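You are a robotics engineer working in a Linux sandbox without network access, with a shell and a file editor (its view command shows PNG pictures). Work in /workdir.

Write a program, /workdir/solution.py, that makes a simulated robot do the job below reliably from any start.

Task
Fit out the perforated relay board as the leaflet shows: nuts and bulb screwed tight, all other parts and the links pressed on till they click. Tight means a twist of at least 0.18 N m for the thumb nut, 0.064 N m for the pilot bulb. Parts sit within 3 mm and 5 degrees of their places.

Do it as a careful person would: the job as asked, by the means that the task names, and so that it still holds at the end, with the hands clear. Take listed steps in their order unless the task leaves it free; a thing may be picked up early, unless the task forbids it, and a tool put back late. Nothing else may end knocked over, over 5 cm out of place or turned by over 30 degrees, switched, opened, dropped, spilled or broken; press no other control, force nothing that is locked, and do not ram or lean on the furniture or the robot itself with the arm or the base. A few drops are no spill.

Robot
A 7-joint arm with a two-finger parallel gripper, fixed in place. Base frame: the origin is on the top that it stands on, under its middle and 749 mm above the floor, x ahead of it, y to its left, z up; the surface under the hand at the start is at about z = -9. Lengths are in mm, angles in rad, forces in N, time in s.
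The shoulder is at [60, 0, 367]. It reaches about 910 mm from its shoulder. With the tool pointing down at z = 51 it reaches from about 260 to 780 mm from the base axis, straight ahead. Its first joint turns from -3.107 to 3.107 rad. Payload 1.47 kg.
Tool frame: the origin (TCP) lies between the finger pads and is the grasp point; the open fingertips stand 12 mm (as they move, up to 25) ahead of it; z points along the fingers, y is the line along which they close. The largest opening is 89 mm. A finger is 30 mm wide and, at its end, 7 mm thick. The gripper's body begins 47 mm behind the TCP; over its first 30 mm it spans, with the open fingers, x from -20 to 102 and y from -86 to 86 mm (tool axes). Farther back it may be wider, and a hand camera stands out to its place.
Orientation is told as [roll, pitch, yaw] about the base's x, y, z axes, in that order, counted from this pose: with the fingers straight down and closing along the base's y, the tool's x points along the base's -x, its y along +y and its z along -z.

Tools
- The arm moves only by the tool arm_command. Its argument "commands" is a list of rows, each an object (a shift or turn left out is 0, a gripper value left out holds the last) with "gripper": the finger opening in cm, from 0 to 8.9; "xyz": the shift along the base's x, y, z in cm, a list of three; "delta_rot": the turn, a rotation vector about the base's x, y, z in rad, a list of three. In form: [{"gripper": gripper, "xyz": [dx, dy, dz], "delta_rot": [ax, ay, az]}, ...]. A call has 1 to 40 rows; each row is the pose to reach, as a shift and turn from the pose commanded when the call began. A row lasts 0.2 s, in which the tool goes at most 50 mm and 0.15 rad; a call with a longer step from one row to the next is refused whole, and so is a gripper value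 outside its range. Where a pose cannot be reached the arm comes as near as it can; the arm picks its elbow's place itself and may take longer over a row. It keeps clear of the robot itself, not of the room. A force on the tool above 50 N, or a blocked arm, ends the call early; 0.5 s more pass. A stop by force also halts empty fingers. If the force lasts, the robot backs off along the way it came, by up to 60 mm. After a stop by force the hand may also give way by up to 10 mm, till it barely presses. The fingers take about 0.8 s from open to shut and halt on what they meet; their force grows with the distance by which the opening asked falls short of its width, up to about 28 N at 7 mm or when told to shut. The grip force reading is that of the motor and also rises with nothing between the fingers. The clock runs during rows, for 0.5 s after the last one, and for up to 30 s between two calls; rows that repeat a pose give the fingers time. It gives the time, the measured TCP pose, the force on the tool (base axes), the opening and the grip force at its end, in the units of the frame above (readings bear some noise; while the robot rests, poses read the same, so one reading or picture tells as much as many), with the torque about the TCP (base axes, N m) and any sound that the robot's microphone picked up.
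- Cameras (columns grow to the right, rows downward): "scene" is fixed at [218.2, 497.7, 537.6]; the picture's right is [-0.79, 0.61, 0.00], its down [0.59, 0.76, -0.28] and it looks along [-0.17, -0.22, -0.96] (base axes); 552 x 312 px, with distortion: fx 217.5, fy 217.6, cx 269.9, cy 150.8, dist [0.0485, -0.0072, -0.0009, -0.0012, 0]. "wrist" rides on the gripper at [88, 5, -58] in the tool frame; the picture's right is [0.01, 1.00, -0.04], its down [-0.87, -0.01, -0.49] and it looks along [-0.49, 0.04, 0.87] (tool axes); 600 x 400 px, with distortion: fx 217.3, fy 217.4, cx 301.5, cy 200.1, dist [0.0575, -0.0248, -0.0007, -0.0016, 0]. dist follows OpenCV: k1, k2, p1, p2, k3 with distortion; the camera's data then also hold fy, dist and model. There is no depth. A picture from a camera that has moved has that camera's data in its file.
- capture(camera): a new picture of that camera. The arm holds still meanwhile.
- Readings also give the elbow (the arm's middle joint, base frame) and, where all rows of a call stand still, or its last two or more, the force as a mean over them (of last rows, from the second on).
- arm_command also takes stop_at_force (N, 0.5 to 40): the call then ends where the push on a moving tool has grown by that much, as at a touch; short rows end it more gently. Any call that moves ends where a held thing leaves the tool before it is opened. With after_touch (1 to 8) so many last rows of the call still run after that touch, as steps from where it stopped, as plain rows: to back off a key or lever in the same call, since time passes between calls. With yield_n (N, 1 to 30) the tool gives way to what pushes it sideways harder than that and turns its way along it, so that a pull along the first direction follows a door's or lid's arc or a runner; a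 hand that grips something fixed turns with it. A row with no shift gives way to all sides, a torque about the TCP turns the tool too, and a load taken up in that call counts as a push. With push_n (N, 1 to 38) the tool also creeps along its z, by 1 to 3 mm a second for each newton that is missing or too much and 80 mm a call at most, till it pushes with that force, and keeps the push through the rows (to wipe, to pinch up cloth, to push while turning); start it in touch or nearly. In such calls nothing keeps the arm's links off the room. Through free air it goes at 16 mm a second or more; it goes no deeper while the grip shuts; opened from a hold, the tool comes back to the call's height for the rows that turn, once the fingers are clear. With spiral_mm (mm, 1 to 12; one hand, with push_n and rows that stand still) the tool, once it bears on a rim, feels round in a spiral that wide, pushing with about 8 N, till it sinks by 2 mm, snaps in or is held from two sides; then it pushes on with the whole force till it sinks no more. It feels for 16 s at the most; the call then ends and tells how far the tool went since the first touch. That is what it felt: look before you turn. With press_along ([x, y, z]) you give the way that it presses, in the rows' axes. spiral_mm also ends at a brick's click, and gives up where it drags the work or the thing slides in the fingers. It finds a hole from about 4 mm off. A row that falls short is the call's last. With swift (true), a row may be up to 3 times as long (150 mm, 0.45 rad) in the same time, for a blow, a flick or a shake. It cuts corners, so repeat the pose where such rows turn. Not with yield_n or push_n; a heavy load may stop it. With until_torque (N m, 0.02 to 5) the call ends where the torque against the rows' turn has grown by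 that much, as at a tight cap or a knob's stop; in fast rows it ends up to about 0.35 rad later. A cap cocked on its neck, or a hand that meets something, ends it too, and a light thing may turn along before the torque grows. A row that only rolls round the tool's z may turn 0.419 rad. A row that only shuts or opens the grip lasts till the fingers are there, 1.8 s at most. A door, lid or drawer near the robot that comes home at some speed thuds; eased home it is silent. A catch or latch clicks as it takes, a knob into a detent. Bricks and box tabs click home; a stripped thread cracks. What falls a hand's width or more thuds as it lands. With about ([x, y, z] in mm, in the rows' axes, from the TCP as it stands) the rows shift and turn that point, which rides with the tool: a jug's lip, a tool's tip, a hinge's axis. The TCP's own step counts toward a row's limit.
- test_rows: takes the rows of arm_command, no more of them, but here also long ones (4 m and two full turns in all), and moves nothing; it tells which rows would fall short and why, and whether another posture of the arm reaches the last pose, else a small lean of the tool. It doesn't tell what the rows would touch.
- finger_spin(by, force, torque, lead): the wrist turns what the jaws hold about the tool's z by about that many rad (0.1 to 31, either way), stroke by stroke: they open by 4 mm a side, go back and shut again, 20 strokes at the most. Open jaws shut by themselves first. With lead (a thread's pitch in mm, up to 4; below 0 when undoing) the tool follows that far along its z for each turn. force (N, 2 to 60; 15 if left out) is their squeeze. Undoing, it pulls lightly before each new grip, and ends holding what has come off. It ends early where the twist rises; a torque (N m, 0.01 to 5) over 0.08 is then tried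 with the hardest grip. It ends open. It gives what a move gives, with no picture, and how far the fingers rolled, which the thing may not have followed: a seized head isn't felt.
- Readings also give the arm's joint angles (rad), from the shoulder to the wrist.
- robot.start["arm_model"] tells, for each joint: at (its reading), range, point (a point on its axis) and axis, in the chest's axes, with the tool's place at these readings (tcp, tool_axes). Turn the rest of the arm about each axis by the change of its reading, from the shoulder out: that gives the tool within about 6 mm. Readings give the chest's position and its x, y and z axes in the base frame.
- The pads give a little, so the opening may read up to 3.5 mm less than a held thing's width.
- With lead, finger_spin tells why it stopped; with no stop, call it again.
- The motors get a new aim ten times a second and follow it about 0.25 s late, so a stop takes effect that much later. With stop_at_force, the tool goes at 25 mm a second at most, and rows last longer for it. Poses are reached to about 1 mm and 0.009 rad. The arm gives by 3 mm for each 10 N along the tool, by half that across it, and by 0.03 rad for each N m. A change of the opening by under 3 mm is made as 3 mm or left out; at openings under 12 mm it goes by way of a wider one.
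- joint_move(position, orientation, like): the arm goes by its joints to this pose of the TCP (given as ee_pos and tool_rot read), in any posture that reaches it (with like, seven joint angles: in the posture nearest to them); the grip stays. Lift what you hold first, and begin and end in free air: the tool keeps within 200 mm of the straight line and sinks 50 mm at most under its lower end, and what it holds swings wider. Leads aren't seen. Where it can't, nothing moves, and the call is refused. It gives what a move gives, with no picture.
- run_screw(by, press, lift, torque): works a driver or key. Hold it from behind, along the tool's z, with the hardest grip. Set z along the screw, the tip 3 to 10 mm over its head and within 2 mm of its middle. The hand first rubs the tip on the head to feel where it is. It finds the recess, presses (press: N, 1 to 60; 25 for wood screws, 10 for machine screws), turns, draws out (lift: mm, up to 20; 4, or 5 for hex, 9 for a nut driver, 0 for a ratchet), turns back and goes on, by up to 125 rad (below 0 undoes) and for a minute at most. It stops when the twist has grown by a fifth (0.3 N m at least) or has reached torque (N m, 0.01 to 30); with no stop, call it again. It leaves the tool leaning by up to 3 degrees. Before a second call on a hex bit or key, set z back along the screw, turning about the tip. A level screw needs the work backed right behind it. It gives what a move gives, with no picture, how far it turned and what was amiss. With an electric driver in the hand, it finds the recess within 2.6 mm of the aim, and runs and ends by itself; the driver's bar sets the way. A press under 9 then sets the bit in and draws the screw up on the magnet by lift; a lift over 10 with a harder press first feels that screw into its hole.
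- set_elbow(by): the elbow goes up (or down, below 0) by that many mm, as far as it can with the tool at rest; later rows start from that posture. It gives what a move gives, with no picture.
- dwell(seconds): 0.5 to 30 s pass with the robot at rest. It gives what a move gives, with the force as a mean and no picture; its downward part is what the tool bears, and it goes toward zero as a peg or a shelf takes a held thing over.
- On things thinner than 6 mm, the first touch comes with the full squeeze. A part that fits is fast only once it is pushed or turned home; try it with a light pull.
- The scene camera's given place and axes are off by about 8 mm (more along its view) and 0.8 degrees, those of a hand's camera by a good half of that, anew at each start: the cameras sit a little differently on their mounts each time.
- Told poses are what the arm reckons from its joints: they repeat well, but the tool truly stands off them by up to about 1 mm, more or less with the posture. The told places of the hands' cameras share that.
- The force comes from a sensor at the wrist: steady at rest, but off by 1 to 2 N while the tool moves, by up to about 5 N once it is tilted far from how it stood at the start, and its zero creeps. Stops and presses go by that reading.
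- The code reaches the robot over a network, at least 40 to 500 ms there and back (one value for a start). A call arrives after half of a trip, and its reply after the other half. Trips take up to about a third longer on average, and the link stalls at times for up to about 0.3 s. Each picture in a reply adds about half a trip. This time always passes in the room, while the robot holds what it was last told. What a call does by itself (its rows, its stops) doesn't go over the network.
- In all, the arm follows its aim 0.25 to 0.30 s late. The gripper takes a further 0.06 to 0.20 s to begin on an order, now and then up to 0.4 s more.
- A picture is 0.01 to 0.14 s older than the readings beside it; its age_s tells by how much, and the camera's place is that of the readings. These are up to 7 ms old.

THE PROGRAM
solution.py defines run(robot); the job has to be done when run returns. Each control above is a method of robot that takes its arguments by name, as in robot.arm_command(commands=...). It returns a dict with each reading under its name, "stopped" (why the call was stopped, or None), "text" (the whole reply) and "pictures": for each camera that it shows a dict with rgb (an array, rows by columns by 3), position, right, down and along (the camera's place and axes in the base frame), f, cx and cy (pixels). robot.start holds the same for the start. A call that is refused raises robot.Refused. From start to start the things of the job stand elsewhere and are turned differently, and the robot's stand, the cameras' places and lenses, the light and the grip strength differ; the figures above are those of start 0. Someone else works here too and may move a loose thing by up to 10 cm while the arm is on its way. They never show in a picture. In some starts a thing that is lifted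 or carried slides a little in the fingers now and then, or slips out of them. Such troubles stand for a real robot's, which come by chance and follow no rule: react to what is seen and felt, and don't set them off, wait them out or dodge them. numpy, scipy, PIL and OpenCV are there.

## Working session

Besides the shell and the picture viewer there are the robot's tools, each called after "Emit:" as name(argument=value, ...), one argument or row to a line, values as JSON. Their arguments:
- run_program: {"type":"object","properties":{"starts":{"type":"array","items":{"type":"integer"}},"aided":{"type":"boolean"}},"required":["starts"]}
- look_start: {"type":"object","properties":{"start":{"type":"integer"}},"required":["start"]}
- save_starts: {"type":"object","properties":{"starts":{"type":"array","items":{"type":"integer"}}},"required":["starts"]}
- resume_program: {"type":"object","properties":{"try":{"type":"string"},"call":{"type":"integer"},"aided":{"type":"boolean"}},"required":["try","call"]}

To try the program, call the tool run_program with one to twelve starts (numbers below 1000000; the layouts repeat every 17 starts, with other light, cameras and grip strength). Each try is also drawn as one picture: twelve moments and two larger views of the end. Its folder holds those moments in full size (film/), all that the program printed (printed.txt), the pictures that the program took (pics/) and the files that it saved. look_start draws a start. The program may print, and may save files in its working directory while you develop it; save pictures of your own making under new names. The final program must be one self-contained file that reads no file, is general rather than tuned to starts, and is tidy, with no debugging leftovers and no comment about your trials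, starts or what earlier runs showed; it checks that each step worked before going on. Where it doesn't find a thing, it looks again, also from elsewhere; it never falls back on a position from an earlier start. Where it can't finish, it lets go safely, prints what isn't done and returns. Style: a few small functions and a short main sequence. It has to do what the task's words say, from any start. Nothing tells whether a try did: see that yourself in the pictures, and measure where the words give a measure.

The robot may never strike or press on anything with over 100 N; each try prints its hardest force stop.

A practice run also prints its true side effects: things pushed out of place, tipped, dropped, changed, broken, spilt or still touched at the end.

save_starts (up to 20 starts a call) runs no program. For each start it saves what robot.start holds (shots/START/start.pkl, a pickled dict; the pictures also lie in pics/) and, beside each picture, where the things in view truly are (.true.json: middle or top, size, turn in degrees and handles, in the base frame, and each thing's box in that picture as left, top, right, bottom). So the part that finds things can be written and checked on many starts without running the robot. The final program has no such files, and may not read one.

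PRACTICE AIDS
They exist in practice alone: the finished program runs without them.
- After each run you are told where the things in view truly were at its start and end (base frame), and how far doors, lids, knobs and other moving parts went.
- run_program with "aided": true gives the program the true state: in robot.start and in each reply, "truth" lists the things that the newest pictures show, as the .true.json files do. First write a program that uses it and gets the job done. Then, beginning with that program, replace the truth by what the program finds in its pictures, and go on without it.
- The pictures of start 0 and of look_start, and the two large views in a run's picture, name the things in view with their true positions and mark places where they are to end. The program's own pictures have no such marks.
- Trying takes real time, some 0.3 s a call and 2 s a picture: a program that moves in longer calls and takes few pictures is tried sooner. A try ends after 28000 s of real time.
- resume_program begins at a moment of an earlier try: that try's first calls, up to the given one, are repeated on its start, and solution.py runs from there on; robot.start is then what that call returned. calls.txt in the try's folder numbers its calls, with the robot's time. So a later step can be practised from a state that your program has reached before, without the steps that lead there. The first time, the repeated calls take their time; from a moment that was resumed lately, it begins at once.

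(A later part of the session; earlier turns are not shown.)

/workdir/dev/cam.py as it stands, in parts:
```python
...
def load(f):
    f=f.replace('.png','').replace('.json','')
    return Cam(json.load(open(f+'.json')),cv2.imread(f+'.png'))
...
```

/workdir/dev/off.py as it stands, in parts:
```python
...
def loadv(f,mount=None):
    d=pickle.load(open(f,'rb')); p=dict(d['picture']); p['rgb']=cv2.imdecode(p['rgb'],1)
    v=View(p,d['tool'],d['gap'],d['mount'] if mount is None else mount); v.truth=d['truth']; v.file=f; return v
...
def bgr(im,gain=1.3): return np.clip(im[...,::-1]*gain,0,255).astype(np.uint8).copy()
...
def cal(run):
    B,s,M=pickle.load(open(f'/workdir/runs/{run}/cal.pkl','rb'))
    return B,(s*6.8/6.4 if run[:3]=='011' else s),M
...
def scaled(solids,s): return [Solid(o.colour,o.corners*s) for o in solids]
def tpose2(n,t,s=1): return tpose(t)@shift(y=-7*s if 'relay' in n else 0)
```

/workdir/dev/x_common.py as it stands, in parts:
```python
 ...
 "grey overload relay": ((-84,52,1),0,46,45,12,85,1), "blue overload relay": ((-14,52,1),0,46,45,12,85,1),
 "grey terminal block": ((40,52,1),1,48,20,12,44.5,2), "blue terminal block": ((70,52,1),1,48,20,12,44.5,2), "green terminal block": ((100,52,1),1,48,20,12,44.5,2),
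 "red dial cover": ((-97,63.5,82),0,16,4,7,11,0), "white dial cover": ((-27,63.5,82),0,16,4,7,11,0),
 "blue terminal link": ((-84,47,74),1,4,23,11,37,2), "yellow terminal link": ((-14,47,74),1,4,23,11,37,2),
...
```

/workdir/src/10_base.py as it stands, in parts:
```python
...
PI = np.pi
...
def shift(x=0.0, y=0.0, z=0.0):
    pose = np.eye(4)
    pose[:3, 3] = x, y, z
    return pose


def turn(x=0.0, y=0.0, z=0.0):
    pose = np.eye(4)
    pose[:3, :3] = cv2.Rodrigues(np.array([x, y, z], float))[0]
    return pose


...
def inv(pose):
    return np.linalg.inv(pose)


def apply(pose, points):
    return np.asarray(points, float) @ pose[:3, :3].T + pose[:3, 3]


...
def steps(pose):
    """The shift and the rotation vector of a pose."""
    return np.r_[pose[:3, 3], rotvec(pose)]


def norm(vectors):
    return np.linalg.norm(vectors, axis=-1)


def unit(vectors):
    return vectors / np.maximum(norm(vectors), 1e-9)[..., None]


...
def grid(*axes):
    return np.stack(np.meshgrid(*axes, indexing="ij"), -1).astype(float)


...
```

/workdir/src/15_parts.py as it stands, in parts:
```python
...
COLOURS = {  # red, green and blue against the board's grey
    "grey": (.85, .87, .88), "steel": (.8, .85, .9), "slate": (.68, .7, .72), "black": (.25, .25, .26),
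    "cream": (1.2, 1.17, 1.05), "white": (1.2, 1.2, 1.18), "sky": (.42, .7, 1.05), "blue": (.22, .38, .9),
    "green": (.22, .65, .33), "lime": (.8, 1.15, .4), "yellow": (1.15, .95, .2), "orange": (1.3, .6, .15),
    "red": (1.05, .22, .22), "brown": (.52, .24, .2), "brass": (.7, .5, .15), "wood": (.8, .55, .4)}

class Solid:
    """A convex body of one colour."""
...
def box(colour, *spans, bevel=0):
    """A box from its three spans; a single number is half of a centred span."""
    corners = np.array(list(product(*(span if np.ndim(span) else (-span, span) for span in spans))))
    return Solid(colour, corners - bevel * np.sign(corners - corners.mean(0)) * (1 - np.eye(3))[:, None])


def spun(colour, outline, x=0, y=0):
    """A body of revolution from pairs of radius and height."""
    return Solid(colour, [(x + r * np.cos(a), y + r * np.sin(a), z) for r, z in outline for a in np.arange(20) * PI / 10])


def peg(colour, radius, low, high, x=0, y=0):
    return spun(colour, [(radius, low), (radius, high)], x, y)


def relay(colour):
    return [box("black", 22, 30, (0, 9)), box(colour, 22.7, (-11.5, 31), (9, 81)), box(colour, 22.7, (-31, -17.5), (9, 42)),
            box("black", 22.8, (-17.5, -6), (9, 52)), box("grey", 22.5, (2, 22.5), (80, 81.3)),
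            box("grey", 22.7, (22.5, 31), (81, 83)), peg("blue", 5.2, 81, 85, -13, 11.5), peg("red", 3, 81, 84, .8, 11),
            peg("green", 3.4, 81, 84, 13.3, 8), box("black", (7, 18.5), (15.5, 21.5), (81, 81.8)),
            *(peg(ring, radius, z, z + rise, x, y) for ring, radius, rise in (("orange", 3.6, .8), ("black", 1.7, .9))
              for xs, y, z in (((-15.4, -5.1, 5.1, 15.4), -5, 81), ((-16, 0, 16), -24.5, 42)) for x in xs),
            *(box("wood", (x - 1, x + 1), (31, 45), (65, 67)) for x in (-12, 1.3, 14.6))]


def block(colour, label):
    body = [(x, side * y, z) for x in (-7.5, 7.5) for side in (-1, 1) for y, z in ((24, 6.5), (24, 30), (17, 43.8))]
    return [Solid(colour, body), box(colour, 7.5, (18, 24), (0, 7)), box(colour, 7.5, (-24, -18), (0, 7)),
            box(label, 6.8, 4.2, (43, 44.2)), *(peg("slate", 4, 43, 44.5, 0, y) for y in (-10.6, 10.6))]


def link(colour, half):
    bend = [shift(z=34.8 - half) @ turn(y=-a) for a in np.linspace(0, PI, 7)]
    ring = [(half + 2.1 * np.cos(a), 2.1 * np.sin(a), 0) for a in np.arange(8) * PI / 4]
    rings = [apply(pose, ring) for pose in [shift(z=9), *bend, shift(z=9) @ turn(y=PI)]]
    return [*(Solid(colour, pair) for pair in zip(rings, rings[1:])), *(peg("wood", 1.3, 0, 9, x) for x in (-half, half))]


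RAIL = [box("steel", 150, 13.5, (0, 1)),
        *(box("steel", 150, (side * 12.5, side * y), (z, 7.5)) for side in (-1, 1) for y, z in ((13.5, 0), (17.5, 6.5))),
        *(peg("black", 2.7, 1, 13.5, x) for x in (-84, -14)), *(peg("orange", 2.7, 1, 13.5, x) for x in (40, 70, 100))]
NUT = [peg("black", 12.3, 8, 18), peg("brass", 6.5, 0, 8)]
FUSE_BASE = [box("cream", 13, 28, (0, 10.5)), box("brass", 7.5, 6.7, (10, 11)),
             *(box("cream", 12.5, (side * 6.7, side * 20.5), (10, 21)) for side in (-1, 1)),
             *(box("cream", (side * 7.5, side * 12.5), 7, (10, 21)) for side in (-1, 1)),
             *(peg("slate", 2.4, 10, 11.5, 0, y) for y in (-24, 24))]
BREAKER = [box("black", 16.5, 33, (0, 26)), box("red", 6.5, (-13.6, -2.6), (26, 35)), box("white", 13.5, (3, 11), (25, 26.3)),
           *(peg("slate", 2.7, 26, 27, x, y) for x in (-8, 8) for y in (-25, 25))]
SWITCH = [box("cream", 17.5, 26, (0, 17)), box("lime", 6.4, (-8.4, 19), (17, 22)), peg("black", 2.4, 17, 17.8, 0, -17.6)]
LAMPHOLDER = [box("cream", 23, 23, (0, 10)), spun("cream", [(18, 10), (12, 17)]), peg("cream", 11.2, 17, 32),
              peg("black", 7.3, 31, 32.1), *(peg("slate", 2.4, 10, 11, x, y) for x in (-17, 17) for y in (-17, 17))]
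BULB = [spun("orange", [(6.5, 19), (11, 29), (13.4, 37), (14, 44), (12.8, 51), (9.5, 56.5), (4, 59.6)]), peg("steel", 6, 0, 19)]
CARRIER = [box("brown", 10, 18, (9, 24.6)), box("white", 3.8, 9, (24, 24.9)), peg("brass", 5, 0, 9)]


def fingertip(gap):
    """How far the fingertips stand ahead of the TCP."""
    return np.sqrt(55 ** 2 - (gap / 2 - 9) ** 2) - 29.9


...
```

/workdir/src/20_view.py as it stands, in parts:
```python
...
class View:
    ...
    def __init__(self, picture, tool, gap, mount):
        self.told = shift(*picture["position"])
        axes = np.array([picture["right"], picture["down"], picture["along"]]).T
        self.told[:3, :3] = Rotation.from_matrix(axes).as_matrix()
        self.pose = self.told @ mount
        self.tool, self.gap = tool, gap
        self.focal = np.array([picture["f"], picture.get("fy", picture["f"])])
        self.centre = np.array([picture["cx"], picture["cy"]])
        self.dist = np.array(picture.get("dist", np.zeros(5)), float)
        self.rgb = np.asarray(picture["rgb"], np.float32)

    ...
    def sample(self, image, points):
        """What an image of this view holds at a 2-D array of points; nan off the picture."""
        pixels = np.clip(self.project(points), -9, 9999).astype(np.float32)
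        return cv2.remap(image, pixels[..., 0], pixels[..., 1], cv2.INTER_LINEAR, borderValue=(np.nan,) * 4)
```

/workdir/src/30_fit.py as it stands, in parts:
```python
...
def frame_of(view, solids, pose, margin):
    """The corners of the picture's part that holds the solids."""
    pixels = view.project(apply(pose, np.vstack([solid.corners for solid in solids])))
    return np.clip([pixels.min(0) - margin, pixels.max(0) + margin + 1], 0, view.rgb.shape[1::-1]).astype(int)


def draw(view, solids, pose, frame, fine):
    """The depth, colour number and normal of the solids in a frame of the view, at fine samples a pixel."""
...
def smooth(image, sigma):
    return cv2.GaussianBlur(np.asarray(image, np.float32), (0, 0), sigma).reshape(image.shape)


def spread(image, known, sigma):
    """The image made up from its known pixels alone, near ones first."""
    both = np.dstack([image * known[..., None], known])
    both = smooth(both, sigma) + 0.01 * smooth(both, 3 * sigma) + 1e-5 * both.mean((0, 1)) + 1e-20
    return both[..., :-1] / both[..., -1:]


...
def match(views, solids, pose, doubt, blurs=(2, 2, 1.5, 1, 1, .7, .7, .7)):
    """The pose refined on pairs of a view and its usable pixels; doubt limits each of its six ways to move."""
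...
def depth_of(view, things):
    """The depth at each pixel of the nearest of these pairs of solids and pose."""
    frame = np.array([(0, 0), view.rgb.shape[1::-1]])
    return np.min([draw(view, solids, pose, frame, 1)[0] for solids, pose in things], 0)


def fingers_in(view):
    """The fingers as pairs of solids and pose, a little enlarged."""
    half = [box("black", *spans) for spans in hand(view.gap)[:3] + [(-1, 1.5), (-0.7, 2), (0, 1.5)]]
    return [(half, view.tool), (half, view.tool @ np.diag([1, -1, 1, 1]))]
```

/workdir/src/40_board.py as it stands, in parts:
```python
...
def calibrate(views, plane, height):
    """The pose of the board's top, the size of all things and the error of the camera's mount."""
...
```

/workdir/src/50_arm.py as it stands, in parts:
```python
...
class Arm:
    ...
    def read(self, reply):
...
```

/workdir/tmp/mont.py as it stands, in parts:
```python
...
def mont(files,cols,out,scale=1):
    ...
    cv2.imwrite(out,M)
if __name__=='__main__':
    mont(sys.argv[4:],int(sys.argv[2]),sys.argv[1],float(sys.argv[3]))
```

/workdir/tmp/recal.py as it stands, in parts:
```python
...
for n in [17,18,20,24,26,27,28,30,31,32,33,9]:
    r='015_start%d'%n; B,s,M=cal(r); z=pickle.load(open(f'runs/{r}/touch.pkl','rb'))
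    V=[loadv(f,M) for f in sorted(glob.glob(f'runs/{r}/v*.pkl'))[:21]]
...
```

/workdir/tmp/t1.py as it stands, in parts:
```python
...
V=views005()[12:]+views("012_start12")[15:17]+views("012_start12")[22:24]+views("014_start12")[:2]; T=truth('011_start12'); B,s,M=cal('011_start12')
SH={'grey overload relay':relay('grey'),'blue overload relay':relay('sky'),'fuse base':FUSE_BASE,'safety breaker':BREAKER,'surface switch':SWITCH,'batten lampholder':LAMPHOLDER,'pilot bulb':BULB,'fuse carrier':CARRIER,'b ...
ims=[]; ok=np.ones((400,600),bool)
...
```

View /workdir/tmp/a.png

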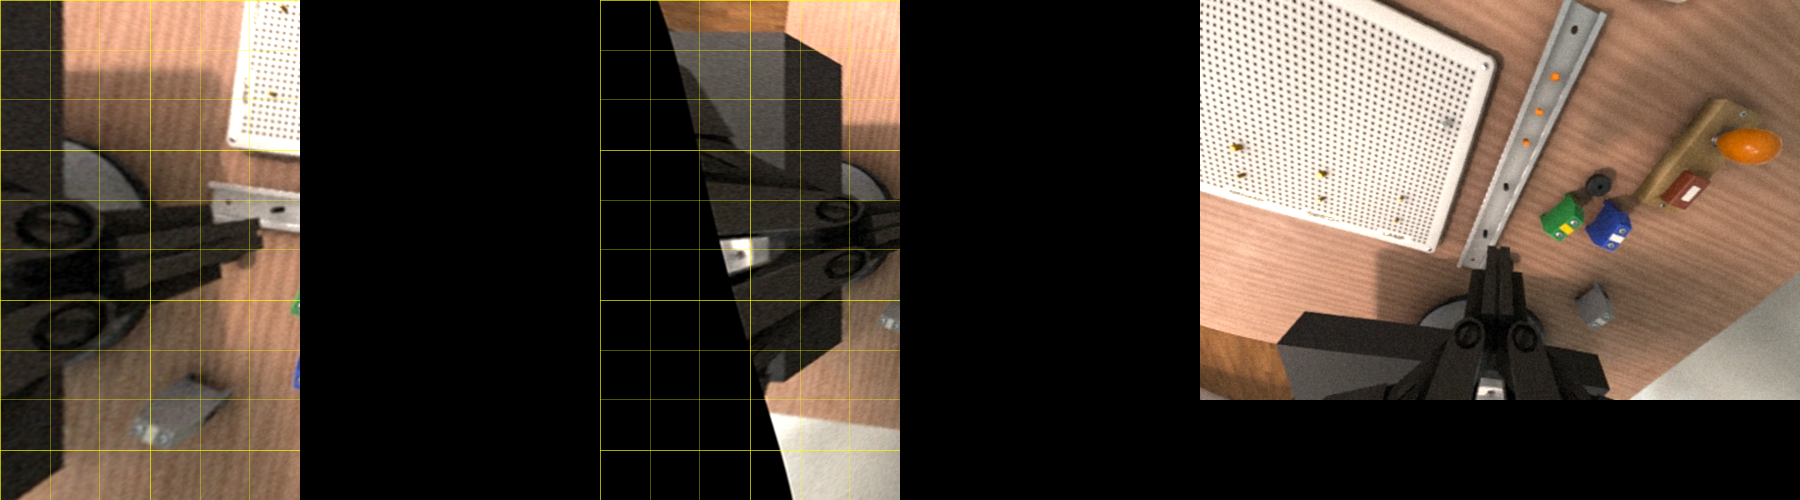

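```bash
cd /workdir && cat > dev/tune.py <<'E'
"""Fits the <marked> numbers of a model's source to the close-ups."""
exec(open('/workdir/dev/off.py').read())
import re
RUNS=['015_start%d'%n for n in (20,24,32,9,27,33)]
def cases(names,most=14):
    out=[]
    for r in RUNS:
        B,s,M=cal(r)
        for f in sorted(glob.glob(f'/workdir/runs/{r}/v*.pkl'))[8:]:
            d=pickle.load(open(f,'rb')); p=d['picture']
            for t in d['truth']:
                if t['name'] in names:
                    c=np.array(t['centre']); w=c-p['position']; loc=np.array([p['right'],p['down'],p['along']])@w
                    if abs(loc[0])<.8*loc[2] and -.55*loc[2]<loc[1]<.25*loc[2]: out.append((norm(w)/p['f'],r,f,t))
    out.sort(key=lambda x:x[0]); groups={}
    for _,r,f,t in out[:most]:
        B,s,M=cal(r); v=loadv(f,M)
        others=[([box('black',*np.array(u['size'])/2+1)],shift(*u['centre'])@turn(z=np.radians(u['yaw']))) for u in v.truth if u['centre']!=t['centre'] and 'leaflet' not in u['name']]
        ok=depth_of(v,fingers_in(v)+others)>apply(inv(v.pose),t['centre'])[2]
        P=tpose2(t['name'],t,s); P[2,3]=B[2,3]+s*(-16+(9 if 'link' in t['name'] else 4 if 'bulb' in t['name'] else 11 if 'carrier' in t['name'] else 0))
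        groups.setdefault((r,tuple(t['centre'])),[s,P,[]])[2].append((v,ok))
    return list(groups.values())
def tune(src,groups,show=None):
    x=np.array([float(a) for a in re.findall(r'<(-?[\d.]+)>',src)]); x0=x.copy(); fmt=re.sub(r'<-?[\d.]+>','%s',src)
    make=lambda x: eval(fmt%tuple('(%r)'%float(a) for a in x))
    for it in range(2):
        sh=make(x); C=[]
        for s,P,vs in groups:
            S=scaled(sh,s); Q=match(vs,S,P,[1,1,.001,1e-5,1e-5,.02],(1,1,.7,.7))
            if it: print('   ',steps(inv(P)@Q)[:2],end='')
            for v,ok in vs:
                R=match([(v,ok)],S,Q,[.1,.1,.001,1e-5,1e-5,1e-4],(.7,.7)); fr=frame_of(v,S,R,8); w=np.s_[fr[0,1]:fr[1,1],fr[0,0]:fr[1,0]]
                fine=int(np.clip(280/np.sqrt((fr[1]-fr[0]).prod()),2,4)); d,c,n=draw(v,S,R,fr,1); away=ndimage.distance_transform_edt(c<0)
                C.append((v,s,R,fr,fine,smooth(v.rgb[w],.5),spread(v.rgb[w],(away>2.5)&ok[w],2.5),(away<4)&ok[w]))
        def res(x):
            sh=make(x); cache={}; out=[]; res.ims=[]
            for v,s,R,fr,fine,real,ground,used in C:
                if s not in cache: cache[s]=scaled(sh,s)
                d,c,n=draw(v,cache[s],R,fr,fine); L=[c>=0]
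                for k in np.unique(c)[1:]: L+=[c==k,.5*n*(c==k)[...,None]]
                L=smooth(np.dstack(L).astype(np.float32).reshape(real.shape[0],fine,real.shape[1],fine,-1).mean((1,3)),.85)
                m=ground*(1-L[...,:1]); A=L[used][:,1:].astype(float); m+=L[...,1:]@np.linalg.solve(A.T@A+.01*np.eye(A.shape[1]),A.T@(real-m)[used])
                e=(real-m)[used]; g=unit(ground[used]); out.append((e-.5*g*(g*e).sum(1,keepdims=True)).ravel()/real.mean()); res.ims.append((real,m))
            return np.concatenate(out)
        for k in range(2):
            r=res(x); w=1/np.hypot(r,2*np.median(abs(r)))
            J=np.stack([(res(x+h)-res(x-h))/.6*w for h in .3*np.eye(len(x))],1).astype(np.float32)
            x=x-np.clip(1.3*np.linalg.solve(J.T@J+8*np.eye(len(x)),J.T@(r*w)+8*(x-x0)),-1.5,1.5)
    print('\n',fmt%tuple('%g'%round(a,1) for a in x),flush=True); res(x)
    if show: mont([cv2.resize(bgr(i,1.5),None,fx=150/max(i.shape),fy=150/max(i.shape),interpolation=cv2.INTER_CUBIC) for p in res.ims[::2][:5] for i in p],10,f'/workdir/tmp/tune_{show}.png')
SRC={
'switch':(['surface switch'],'[box("cream", <17.5>, <26>, (0, <16>), bevel=<2>), box("lime", <6.6>, (<-8.4>, <19>), (15, <21>)), peg("black", <2.4>, 15, <17.3>, 0, <-17.6>)]'),
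'breaker':(['safety breaker'],'[box("black", <16.5>, <33>, (0, <26>), bevel=<1>), box("red", <6.5>, (<-13.6>, <-2.6>), (24, <34>)), box("white", <13.5>, (<3>, <11>), (25, 26.6)), *(peg("slate", <2.7>, 25, 27, i * <8>, j * <25>) for i in (-1, 1) for j in (-1, 1))]'),
'fuse':(['fuse base'],'(lambda a,b,h,w,l:[box("cream", <13>, <28>, (0, <10>), bevel=0.8), box("brass", 7.5, 7, (9, 12)), *(box("cream", w, (side * b, side * l), (9, h)) for side in (-1, 1)), *(box("cream", (side * a, side * w), 9, (9, h)) for side in (-1, 1)), *(peg("slate", <2.4>, 9, 12, 0, i * <24>) for i in (-1, 1))])(<7.5>,<6.7>,<21>,<12.5>,<20.5>)'),
'holder':(['batten lampholder'],'(lambda h:[box("cream", *[<23>]*2, (0, <10>), bevel=<2>), spun("cream", [(<18>, 9), (11.2, <17>)]), peg("cream", <11.2>, 12, h), peg("black", <7.3>, 28, h+.05), *(peg("slate", <2.4>, 9, 11.5, x, y) for x,y in product(np.array([-1,1])*<17>,repeat=2))])(<32>)'),
'bulb':(['pilot bulb'],'[spun("orange", [(<6.5>, <20>), (<11>, 29), (<13.4>, 37), (<14>, 44), (<12.8>, 51), (<9.5>, 56.5), (4, <59.6>)]), peg("steel", <6>, 15, 22)]'),
'carrier':(['fuse carrier'],'(lambda h:[box("brown", <10>, <18>, (<9>, h), bevel=0.8), box("white", <3.8>, <9>, (20, h+.2))])(<24.4>)'),
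'block':(['blue terminal block','green terminal block'],'(lambda h,w,l:[Solid("blue", [(x, side * y, z) for x in (-w, w) for side in (-1, 1) for y, z in ((l, <6.5>), (l, <30>), (<17>, h))]), *(box("blue", w, (i*<18>, i*l), (0, 9)) for i in (-1,1)), box("white", <6.8>, <4.2>, (40, h+.2)), *(peg("slate", <4>, 40, h+.5, 0, y*<10.6>) for y in (-1, 1))])(<43.8>,<7.5>,<24>)'),
'nut':(['thumb nut'],'(lambda h:[peg("black", <12.3>, <8>, h), peg("brass", <6.5>, 0, 10), peg("brown", <2.6>, 10, h+.05)])(<18>)'),
'cover':(['red dial cover','white dial cover'],'(lambda r,h:[spun("red", [(r,0),(r,h-1),(r-<.7>,h)])])(<8>,<11>)'),
'relay':(['blue overload relay','grey overload relay'],'(lambda w,h,f,k,b,t,u:[box("black", <22>, <30>, (0, f)), box("sky", w, (<-11.5>, b), (k, u)), box("sky", w, (<-4>, b), (f, k)), box("sky", w, (<-31>, <-17.5>), (f, t)), box("black", w-.1, (<-17.5>, 0), (9, k)), box("grey", w, (<2>, 24), (77, h)), box("grey", w, (<22.5>, b), (77, <83>)), peg("blue", <5.2>, 78, <85>, <-13>, <11.5>), peg("red", <3>, 78, <84>, <.8>, <11>), peg("green", <3.4>, 78, 84, <13.3>, <8>), box("brown", (<7>, <18.5>), (<15.5>, <21.5>), (78, h+.3)), *(peg(ring, radius, z-1, z + rise, x, y) for ring, radius, rise in (("orange", <3.6>, .8), ("black", <1.7>, .9)) for xs, y, z in ((np.arange(-1.5,2)*<10.3>, <-5>, u), (np.arange(-1,2)*<16>, <-24.5>, t)) for x in xs), *(box("wood", (x - 1, x + 1), (30, 45), np.array([-1,1])+<66>) for x in np.arange(-1,2)*<13.3>+<1.3>)])(<22.7>,<81>,<9>,<52>,<31>,<42>,<80>)'),
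}
if __name__=='__main__':
    cv2.setNumThreads(1)
    for k in sys.argv[1:]:
        t=time.time(); print(k); tune(SRC[k][1],cases(SRC[k][0]),k); print('   %.0fs'%(time.time()-t),flush=True)
E
export OMP_NUM_THREADS=1 OPENBLAS_NUM_THREADS=1; (python3 dev/tune.py relay > tmp/tune1.txt 2>&1 &) ; timeout 570 python3 dev/tune.py cover nut switch breaker fuse holder bulb carrier block 2>&1 | tail -40
```

```text
cover
    [0.18 0.13]    [0.35 0.53]    [-0.45  0.34]    [-0.25  0.49]    [ 0.18 -0.45]
 (lambda r,h:[spun("red", [(r,0),(r,h-1),(r-1,h)])])(8.1,10.9)
   12s
nut
    [ 0.23 -0.52]    [0.71 0.72]    [-0.17 -1.03]    [1.23 0.08]
 (lambda h:[peg("black", 12.6, 8, h), peg("brass", 6.7, 0, 10), peg("brown", 2.6, 10, h+.05)])(17.6)
   20s
switch
    [0.74 0.56]    [-0.36  0.07]    [-0.13 -0.06]    [ 0.24 -0.82]
 [box("cream", 17.4, 26, (0, 16.7), bevel=2.5), box("lime", 6.9, (-8.7, 19.1), (15, 21.3)), peg("black", 2.3, 15, 18.2, 0, -17.7)]
   71s
breaker
    [-0.    0.74]    [-0.04 -0.02]    [0.15 0.49]    [0.26 0.23]    [0.55 0.49]
 [box("black", 16.5, 33, (0, 26.2), bevel=2), box("red", 6.7, (-13.4, -2.7), (24, 34.5)), box("white", 13.1, (3.5, 11.6), (25, 26.6)), *(peg("slate", 3, 25, 27, i * 8.1, j * 24.9) for i in (-1, 1) for j in (-1, 1))]
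   121s
fuse
    [-0.26  0.29]    [0.32 0.54]    [-0.21 -0.48]    [-0.13  0.53]    [-0.06  1.04]    [-0.47 -0.05]
 (lambda a,b,h,w,l:[box("cream", 12.5, 27.7, (0, 10.6), bevel=0.8), box("brass", 7.5, 7, (9, 12)), *(box("cream", w, (side * b, side * l), (9, h)) for side in (-1, 1)), *(box("cream", (side * a, side * w), 9, (9, h)) for side in (-1, 1)), *(peg("slate", 3.4, 9, 12, 0, i * 23.3) for i in (-1, 1))])(7.3,7.2,20.8,12.5,20.7)
   64s
holder
    [ 0.78 -0.25]    [-0.06  0.66]
 (lambda h:[box("cream", *[23]*2, (0, 11.3), bevel=3.3), spun("cream", [(22.2, 9), (11.2, 19)]), peg("cream", 12.5, 12, h), peg("black", 7.4, 28, h+.05), *(peg("slate", 2.6, 9, 11.5, x, y) for x,y in product(np.array([-1,1])*16.8,repeat=2))])(31.1)
   39s
bulb
    [ 0.38 -0.  ]    [-0.12 -0.35]    [-0.14  0.17]
 [spun("orange", [(6.2, 19.8), (11.3, 29), (13.8, 37), (14.1, 44), (13.2, 51), (9.9, 56.5), (4, 61)]), peg("steel", 6.4, 15, 22)]
   105s
carrier
    [-0.14 -0.11]    [ 0.25 -0.2 ]    [-0.31 -0.3 ]    [0.72 0.06]
 (lambda h:[box("brown", 9.6, 17.8, (7.5, h), bevel=0.8), box("white", 4.2, 8.3, (20, h+.2))])(24.7)
   32s
block
    [-0.59  0.22]    [-0.38 -0.16]    [-0.32 -0.22]    [-0.51  0.51]
 (lambda h,w,l:[Solid("blue", [(x, side * y, z) for x in (-w, w) for side in (-1, 1) for y, z in ((l, 7.2), (l, 29.8), (17.2, h))]), *(box("blue", w, (i*18.5, i*l), (0, 9)) for i in (-1,1)), box("white", 7, 4.1, (40, h+.2)), *(peg("slate", 3.8, 40, h+.5, 0, y*10.5) for y in (-1, 1))])(44,7.5,24.1)
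   35s
```

```bash
cd /workdir && cat > tmp/t3.py <<'E'
exec(open('dev/off.py').read())
# stand: front edges by plane sweep of gradient
for n in (32,28,9):
    r='015_start%d'%n; B,s,M=cal(r); V=[loadv(f,M) for f in sorted(glob.glob(f'runs/{r}/v*.pkl'))[:21]]
    xs=np.arange(60,190,2.); zs=np.arange(0,150,2.); acc=0
    for v in V:
        g=smooth(np.log(v.rgb.mean(2)+10),1); g=np.hypot(*np.gradient(g)).astype(np.float32)
        P=grid(xs,np.r_[-140:-80:4,80:140:4],zs).transpose(0,2,1,3).reshape(len(xs)*len(zs),-1,3)
        acc=acc+np.sqrt(np.nan_to_num(np.percentile(v.sample(g,P),30,axis=1)))
    acc=acc.reshape(len(xs),len(zs)); pk=np.argwhere(acc==ndimage.maximum_filter(acc,9)); pk=sorted(pk,key=lambda p:-acc[tuple(p)])[:4]
    print(n,[(xs[i],zs[j],acc[i,j].round(2)) for i,j in pk])
E
python3 tmp/t3.py 2>&1 | sed 's/np.float[0-9]*//g'; sleep 400; cat tmp/tune1.txt
```

```text
32 [((138.0), (68.0), (3.08)), ((76.0), (32.0), (2.43)), ((96.0), (44.0), (2.33)), ((62.0), (4.0), (2.15))]
28 [((132.0), (64.0), (4.05)), ((62.0), (2.0), (3.85)), ((90.0), (6.0), (3.55)), ((182.0), (2.0), (2.88))]
9 [((188.0), (0.0), (3.17)), ((60.0), (0.0), (2.74)), ((76.0), (2.0), (2.61)), ((144.0), (0.0), (2.43))]
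relay
    [ 0.49 -0.86]    [-0.48 -0.48]    [ 0.39 -0.41]    [ 0.37 -0.72]    [-0.41 -0.42]    [-0.35 -0.86]    [ 0.87 -0.61]    [ 0.97 -0.75]
 (lambda w,h,f,k,b,t,u:[box("black", 22.6, 29.3, (0, f)), box("sky", w, (-11.5, b), (k, u)), box("sky", w, (0.5, b), (f, k)), box("sky", w, (-30.6, -17.4), (f, t)), box("black", w-.1, (-16.3, 0), (9, k)), box("grey", w, (1.5, 24), (77, h)), box("grey", w, (22.4, b), (77, 82.7)), peg("blue", 4.9, 78, 84.4, -13.2, 11.7), peg("red", 2.7, 78, 82, 0.5, 11.1), peg("green", 3.3, 78, 84, 13, 8), box("brown", (6, 19.7), (14.6, 22.4), (78, h+.3)), *(peg(ring, radius, z-1, z + rise, x, y) for ring, radius, rise in (("orange", 3.6, .8), ("black", 1.3, .9)) for xs, y, z in ((np.arange(-1.5,2)*10.5, -5.3, u), (np.arange(-1,2)*15.9, -24.4, t)) for x in xs), *(box("wood", (x - 1, x + 1), (30, 45), np.array([-1,1])+65.3) for x in np.arange(-1,2)*13.2+1.3)])(22.6,80.8,11.1,57,30.9,41.5,80)
   459s
```

```bash
cd /workdir
sed -i "s/shift(y=-7\*s if/shift(y=-7.6*s if/" dev/off.py
python3 - <<'E'
s=open('/workdir/src/15_parts.py').read()
a=s.index('def relay('); b=s.index('def fingertip')
s=s[:a]+'''def relay(colour):
    return [box(colour, 22.6, (-11.5, 31), (57, 80)), box(colour, 22.6, (0, 31), (11, 57)), box("black", 22.6, 29.5, (0, 11)),
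            box(colour, 22.6, (-30.8, -17), (11, 41.5)), box("black", 22.5, (-17, 0), (11, 57)),
            box("grey", 22.6, (1.5, 22.5), (77, 80.8)), box("grey", 22.6, (22.4, 31), (77, 82.7)),
            peg("blue", 5, 80, 85, -13.2, 11.7), peg("red", 2.8, 80, 82.5, .5, 11), peg("green", 3.3, 80, 84, 13, 8),
            box("black", (6, 19.7), (14.6, 22.4), (80, 81.1)),
            *(peg(ring, radius, z, z + rise, x, y) for ring, radius, rise in (("orange", 3.6, .8), ("black", 1.4, .9))
              for xs, y, z in (((-15.7, -5.2, 5.2, 15.7), -5.3, 80), ((-16, 0, 16), -24.4, 41.5)) for x in xs),
            *(box("copper", (x - 1, x + 1), (31, 46), (64.3, 66.3)) for x in (-12, 1.3, 14.5))]


def block(colour, label):
    body = [(x, side * y, z) for x in (-7.5, 7.5) for side in SIDES for y, z in ((24, 7), (24, 30), (17.2, 44))]
    return [Solid(colour, body), box(colour, 7.5, (18.5, 24), (0, 7)), box(colour, 7.5, (-24, -18.5), (0, 7)),
            box(label, 7, 4.1, (43, 44.2)), *(peg("steel", 3.8, 43, 44.5, 0, y) for y in (-10.5, 10.5))]


def cover(colour):
    return [spun(colour, [(8.1, 0), (8.1, 10), (7.1, 11)])]


def link(colour, half):
    bend = [shift(z=34.8 - half) @ turn(y=-a) for a in np.linspace(0, PI, 7)]
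    ring = [(half + 2.1 * np.cos(a), 2.1 * np.sin(a), 0) for a in np.arange(8) * PI / 4]
    rings = [apply(pose, ring) for pose in [shift(z=10), *bend, shift(z=10) @ turn(y=PI)]]
    return [*(Solid(colour, pair) for pair in zip(rings, rings[1:])), *(peg("copper", 1.3, 0, 10, x) for x in (-half, half))]


RAIL = [box("steel", 150, 13.5, (0, 1)),
        *(box("steel", 150, (side * 12.5, side * y), (z, 7.5)) for side in SIDES for y, z in ((13.5, 0), (17.5, 6.5))),
        *(peg("black", 2.7, 1, 13.5, x) for x in (-84, -14)), *(peg("orange", 2.7, 1, 13.5, x) for x in (40, 70, 100))]
NUT = [peg("black", 12.6, 8, 17.7), peg("brass", 6.7, 0, 8)]
FUSE_BASE = [box("cream", 12.7, 27.8, (0, 10.6), bevel=.8), box("brass", 7.3, 7.2, (10, 12)),
             *(box("cream", 12.5, (side * 7.2, side * 20.7), (9, 20.8)) for side in SIDES),
             *(box("cream", (side * 7.3, side * 12.5), 8, (9, 20.8)) for side in SIDES),
             *(peg("steel", 2.8, 10, 12, 0, y) for y in (-23.7, 23.7))]
BREAKER = [box("black", 16.5, 33, (0, 26.2), bevel=2), box("red", 6.7, (-13.4, -2.7), (26, 34.6)),
           box("white", 13.1, (3.5, 11.6), (26, 26.6)), *(peg("steel", 3, 26, 27, x, y) for x in (-8, 8) for y in (-25, 25))]
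SWITCH = [box("cream", 17.4, 26, (0, 16.7), bevel=2.5), box("lime", 6.9, (-8.7, 19.1), (16, 21.4)),
          peg("steel", 2.4, 16, 18, 0, -17.7)]
LAMPHOLDER = [box("cream", 23, 23, (0, 11.3), bevel=3.3), spun("cream", [(20, 11), (12, 18)]), peg("cream", 12.5, 17, 31.3),
              peg("black", 7.4, 31, 31.4), *(peg("steel", 2.6, 10, 11.8, x, y) for x in (-17, 17) for y in (-17, 17))]
BULB = [spun("orange", [(6.2, 19.8), (11.3, 29), (13.8, 37), (14.1, 44), (13.2, 51), (9.9, 56.5), (4, 60)]),
        peg("steel", 6.2, 0, 20)]
CARRIER = [box("brown", 9.8, 17.9, (9, 24.7), bevel=.8), box("white", 4.2, 8.3, (24, 24.9)), peg("brass", 5, 0, 9)]


'''+s[b:]
s=s.replace('"wood": (.8, .55, .4)}','"copper": (.8, .55, .4)}\nSIDES = (-1, 1)')
open('/workdir/src/15_parts.py','w').write(s)
E
cat > src/35_light.py <<'E'


# ---------------------------------------------------------------- telling colours apart

TONE = np.float32([(1 / 3, 1 / 3, 1 / 3), (.707, 0, -.707), (-.408, .816, -.408)])


def tones(rgb):
    """Log brightness and two log colour contrasts."""
    return np.log(np.float32(rgb) + 6) @ TONE.T


def ground_in(view, board, size):
    """Which pixels look at the board's top, and which at the table around it."""
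    camera = inv(board) @ view.pose
    rays = view.rays @ camera[:3, :3].T
    points = camera[:3, 3] - rays * camera[2, 3] / np.minimum(rays[..., 2:], -0.01)
    x, y = abs(points[..., 0]), points[..., 1]
    edge = np.maximum(x - 165 * size, abs(y) - 120 * size)
    return (edge < 0) & view.open, (edge > 15) & (x < 560) & (y < 190) & (y > -260) & view.open


def table_tone(views, board, size):
    """The table's tone against the board's."""
    differences = []
    for view in views:
        tone = tones(smooth(view.rgb, 2))
        on_board, on_table = ground_in(view, board, size)
        near = ndimage.distance_transform_edt(~on_board) < view.focal[0] / 2
        differences.append(commonest(tone[on_table & near]) - commonest(tone[on_board]))
    return np.median(differences, 0)


def commonest(samples):
    """The densest cluster of tones."""
    samples = samples[::1 + len(samples) // 600]
    alike = norm((samples - samples[:, None]) / [0.4, 0.04, 0.03]) < 1
    return np.median(samples[alike[alike.sum(1).argmax()]], 0)


def level(view, board, size, table):
    """The picture's tones with the light taken out, and the tone expected of the ground at each pixel."""
    on_board, on_table = ground_in(view, board, size)
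    expected = np.float32(np.where(on_board[..., None], 0, table))
    light = (tones(smooth(view.rgb, 2)) - expected)[2::4, 2::4]
    known = (on_board | on_table)[2::4, 2::4]
    known &= norm((light - commonest(light[known])) / [0.8, 0.08, 0.05]) < 1
    light = cv2.resize(spread(light, known, view.focal[0] / 30), view.rgb.shape[1::-1])
    return tones(smooth(view.rgb, 0.6)) - np.float32(light), expected
E
cat > tmp/t4.py <<'E'
exec(open('dev/off.py').read())
SH={'grey overload relay':relay('grey'),'blue overload relay':relay('sky'),'fuse base':FUSE_BASE,'safety breaker':BREAKER,'surface switch':SWITCH,'batten lampholder':LAMPHOLDER,'pilot bulb':BULB[:1],'fuse carrier':CARRIER[:2],'blue terminal block':block('blue','white'),'grey terminal block':block('slate','white'),'green terminal block':block('green','yellow'),'thumb nut':NUT,'red terminal link':link('red',8)[:-2],'green terminal link':link('green',8)[:-2],'blue terminal link':link('blue',5.2)[:-2],'yellow terminal link':link('yellow',5.2)[:-2],'red dial cover':cover('red'),'white dial cover':cover('white'),'mounting rail':RAIL}
D={}
for n in [17,18,20,24,26,27,28,30,31,32,33,9]:
    r='015_start%d'%n; B,s,M=cal(r); V=[loadv(f,M) for f in sorted(glob.glob(f'runs/{r}/v*.pkl'))[:21]]
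    op=np.isinf(depth_of(V[0],fingers_in(V[0])))
    for v in V: v.open=op; v.rays=V[0].rays
    tt=table_tone(V[3:8],B,s); sd=[]
    for v in V[8:21]:
        L,e=level(v,B,s,tt); ob,ot=ground_in(v,B,s); sd.append(1.48*np.median(abs(L-e)[ot],0))
        for t in v.truth:
            c=np.array(t['centre']); w=v.pose[:3,3]-c
            if t['name'] not in SH or w[2]<.8*norm(w): continue
            S=scaled(SH[t['name']],s); P=tpose2(t['name'],t,s); fr=frame_of(v,S,P,2)
            if (fr[1]-fr[0]).min()<5: continue
            d,col,_=draw(v,S,P,fr,1); win=np.s_[fr[0,1]:fr[1,1],fr[0,0]:fr[1,0]]
            for k in np.unique(col)[1:]:
                m=ndimage.binary_erosion(col==k)&op[win]
                if m.sum()>3: D.setdefault((list(COLOURS)[k],t['name']),[]).append((n,*np.median(L[win][m],0)))
    print(n,tt,np.median(sd,0)*10,end=' | ')
pickle.dump(D,open('tmp/colours.pkl','wb')); print()
for k in sorted(D):
    a=np.array(D[k])[:,1:]
    if len(a)>8: q=np.percentile(a,[5,50,95],axis=0); print(k[0],k[1][:14],len(a),q[1],'+-',(q[2]-q[0])/3.3,((np.exp(np.linalg.solve(TONE,q[1]))*106-6)).round())
E
python3 tmp/t4.py
```

```text
17 [-0.48  0.61  0.24] [1.04 0.6  0.29] | 18 [-0.31  0.26 -0.03] [0.72 0.17 0.07] | 20 [-0.43  0.29  0.11] [0.92 0.26 0.14] | 24 [-0.3   0.23  0.06] [0.86 0.23 0.14] | 26 [-0.43  0.29  0.01] [0.71 0.19 0.08] | 27 [-0.19  0.25 -0.01] [0.89 0.2  0.09] | 28 [-0.23  0.29  0.08] [0.94 0.23 0.1 ] | 30 [0.05 0.48 0.08] [0.89 0.33 0.13] | 31 [-0.18  0.32  0.01] [0.77 0.19 0.08] | 32 [-0.43  0.28 -0.03] [0.9  0.24 0.12] | 33 [-0.23  0.31 -0.04] [0.84 0.2  0.07] | 9 [-0.17  0.22 -0.03] [0.91 0.2  0.12] | 
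black blue overload  34 [-0.74  0.01  0.  ] +- [0.32 0.18 0.03] [45. 45. 44.]
black grey overload  29 [-0.72  0.04  0.01] +- [0.31 0.07 0.02] [47. 46. 44.]
black mounting rail 27 [-1.03  0.03  0.  ] +- [0.22 0.03 0.01] [33. 32. 31.]
black safety breaker 26 [-1.07  0.04  0.01] +- [0.14 0.02 0.01] [32. 31. 29.]
black thumb nut 43 [-0.97  0.05  0.  ] +- [0.2  0.04 0.01] [36. 34. 33.]
blue blue overload  25 [-0.47 -0.55 -0.09] +- [0.13 0.1  0.02] [41. 55. 95.]
blue blue terminal  34 [-0.69 -0.47 -0.13] +- [0.25 0.08 0.04] [34. 42. 72.]
blue blue terminal  20 [-0.84 -0.34 -0.11] +- [0.24 0.12 0.04] [32. 36. 55.]
blue grey overload  26 [-0.47 -0.54 -0.1 ] +- [0.23 0.12 0.02] [41. 55. 95.]
brass fuse base 20 [-0.86  0.5   0.12] +- [0.19 0.13 0.04] [55. 44. 24.]
brown fuse carrier 16 [-0.64  0.52 -0.08] +- [0.15 0.05 0.02] [78. 46. 34.]
copper blue overload  22 [-0.49  0.39 -0.02] +- [0.15 0.13 0.04] [80. 58. 44.]
copper grey overload  18 [-0.54  0.54  0.01] +- [0.21 0.09 0.07] [84. 56. 36.]
cream fuse base 23 [0.2  0.1  0.02] +- [0.14 0.03 0.01] [132. 126. 114.]
cream surface switch 29 [0.23 0.05 0.02] +- [0.13 0.02 0.01] [131. 129. 122.]
green blue overload  26 [-0.44 -0.06  0.34] +- [0.15 0.07 0.07] [51. 84. 56.]
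green green terminal 32 [-0.83  0.02  0.44] +- [0.22 0.11 0.09] [33. 60. 32.]
green green terminal 19 [-0.81  0.2   0.36] +- [0.21 0.15 0.06] [41. 57. 29.]
green grey overload  26 [-0.5  -0.05  0.36] +- [0.15 0.06 0.06] [48. 80. 51.]
grey blue overload  27 [-0.06  0.02  0.01] +- [0.13 0.02 0.01] [95. 95. 93.]
grey grey overload  30 [-0.06  0.05  0.01] +- [0.2  0.04 0.01] [97. 94. 89.]
lime surface switch 29 [0.01 0.31 0.35] +- [0.15 0.07 0.08] [110. 136.  69.]
orange blue overload  33 [-0.27  0.48 -0.07] +- [0.15 0.24 0.05] [111.  71.  54.]
orange grey overload  28 [-0.31  0.6   0.02] +- [0.16 0.2  0.05] [112.  73.  44.]
orange mounting rail 25 [-0.51  0.74  0.02] +- [0.23 0.3  0.11] [101.  58.  31.]
red blue overload  25 [-0.5   0.66 -0.29] +- [0.16 0.13 0.07] [110.  45.  40.]
red grey overload  26 [-0.51  0.65 -0.3 ] +- [0.18 0.11 0.09] [109.  44.  40.]
red red dial cover 33 [-0.65  0.96 -0.37] +- [0.24 0.28 0.16] [121.  35.  27.]
red red terminal l 17 [-0.7   0.73 -0.25] +- [0.21 0.1  0.12] [92. 37. 29.]
red safety breaker 26 [-0.51  0.87 -0.35] +- [0.22 0.18 0.13] [130.  42.  34.]
sky blue overload  34 [-0.29 -0.35  0.01] +- [0.2  0.08 0.01] [56. 73. 95.]
slate grey terminal  27 [-0.27  0.04  0.01] +- [0.24 0.03 0.01] [77. 75. 72.]
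steel blue terminal  34 [-0.05 -0.02 -0.01] +- [0.18 0.02 0.01] [94. 95. 97.]
steel fuse base 20 [-0.4   0.06  0.01] +- [0.29 0.03 0.01] [68. 66. 62.]
steel green terminal 30 [-0.09 -0.01  0.03] +- [0.19 0.03 0.02] [89. 93. 90.]
steel grey terminal  25 [-0.08  0.01  0.01] +- [0.15 0.02 0.01] [92. 93. 91.]
steel mounting rail 27 [0.01 0.01 0.  ] +- [0.16 0.01 0.01] [102. 101. 100.]
steel safety breaker 26 [-0.19  0.01  0.01] +- [0.17 0.02 0.01] [81. 82. 81.]
steel surface switch 23 [-0.09  0.03  0.01] +- [0.24 0.02 0.01] [92. 91. 88.]
white blue terminal  33 [0.34 0.03 0.01] +- [0.17 0.02 0.01] [146. 144. 140.]
white fuse carrier 16 [0.4  0.05 0.01] +- [0.14 0.02 0.01] [157. 153. 146.]
white grey terminal  25 [0.38 0.04 0.01] +- [0.15 0.02 0.01] [153. 151. 144.]
white safety breaker 26 [0.24 0.05 0.02] +- [0.16 0.02 0.01] [134. 131. 123.]
white white dial cov 32 [0.15 0.04 0.01] +- [0.14 0.03 0.01] [120. 117. 113.]
yellow green terminal 30 [-0.18  1.03  0.44] +- [0.2  0.23 0.12] [148. 121.  30.]
yellow yellow termina 22 [-0.45  0.9   0.33] +- [0.29 0.13 0.06] [105.  83.  25.]
```

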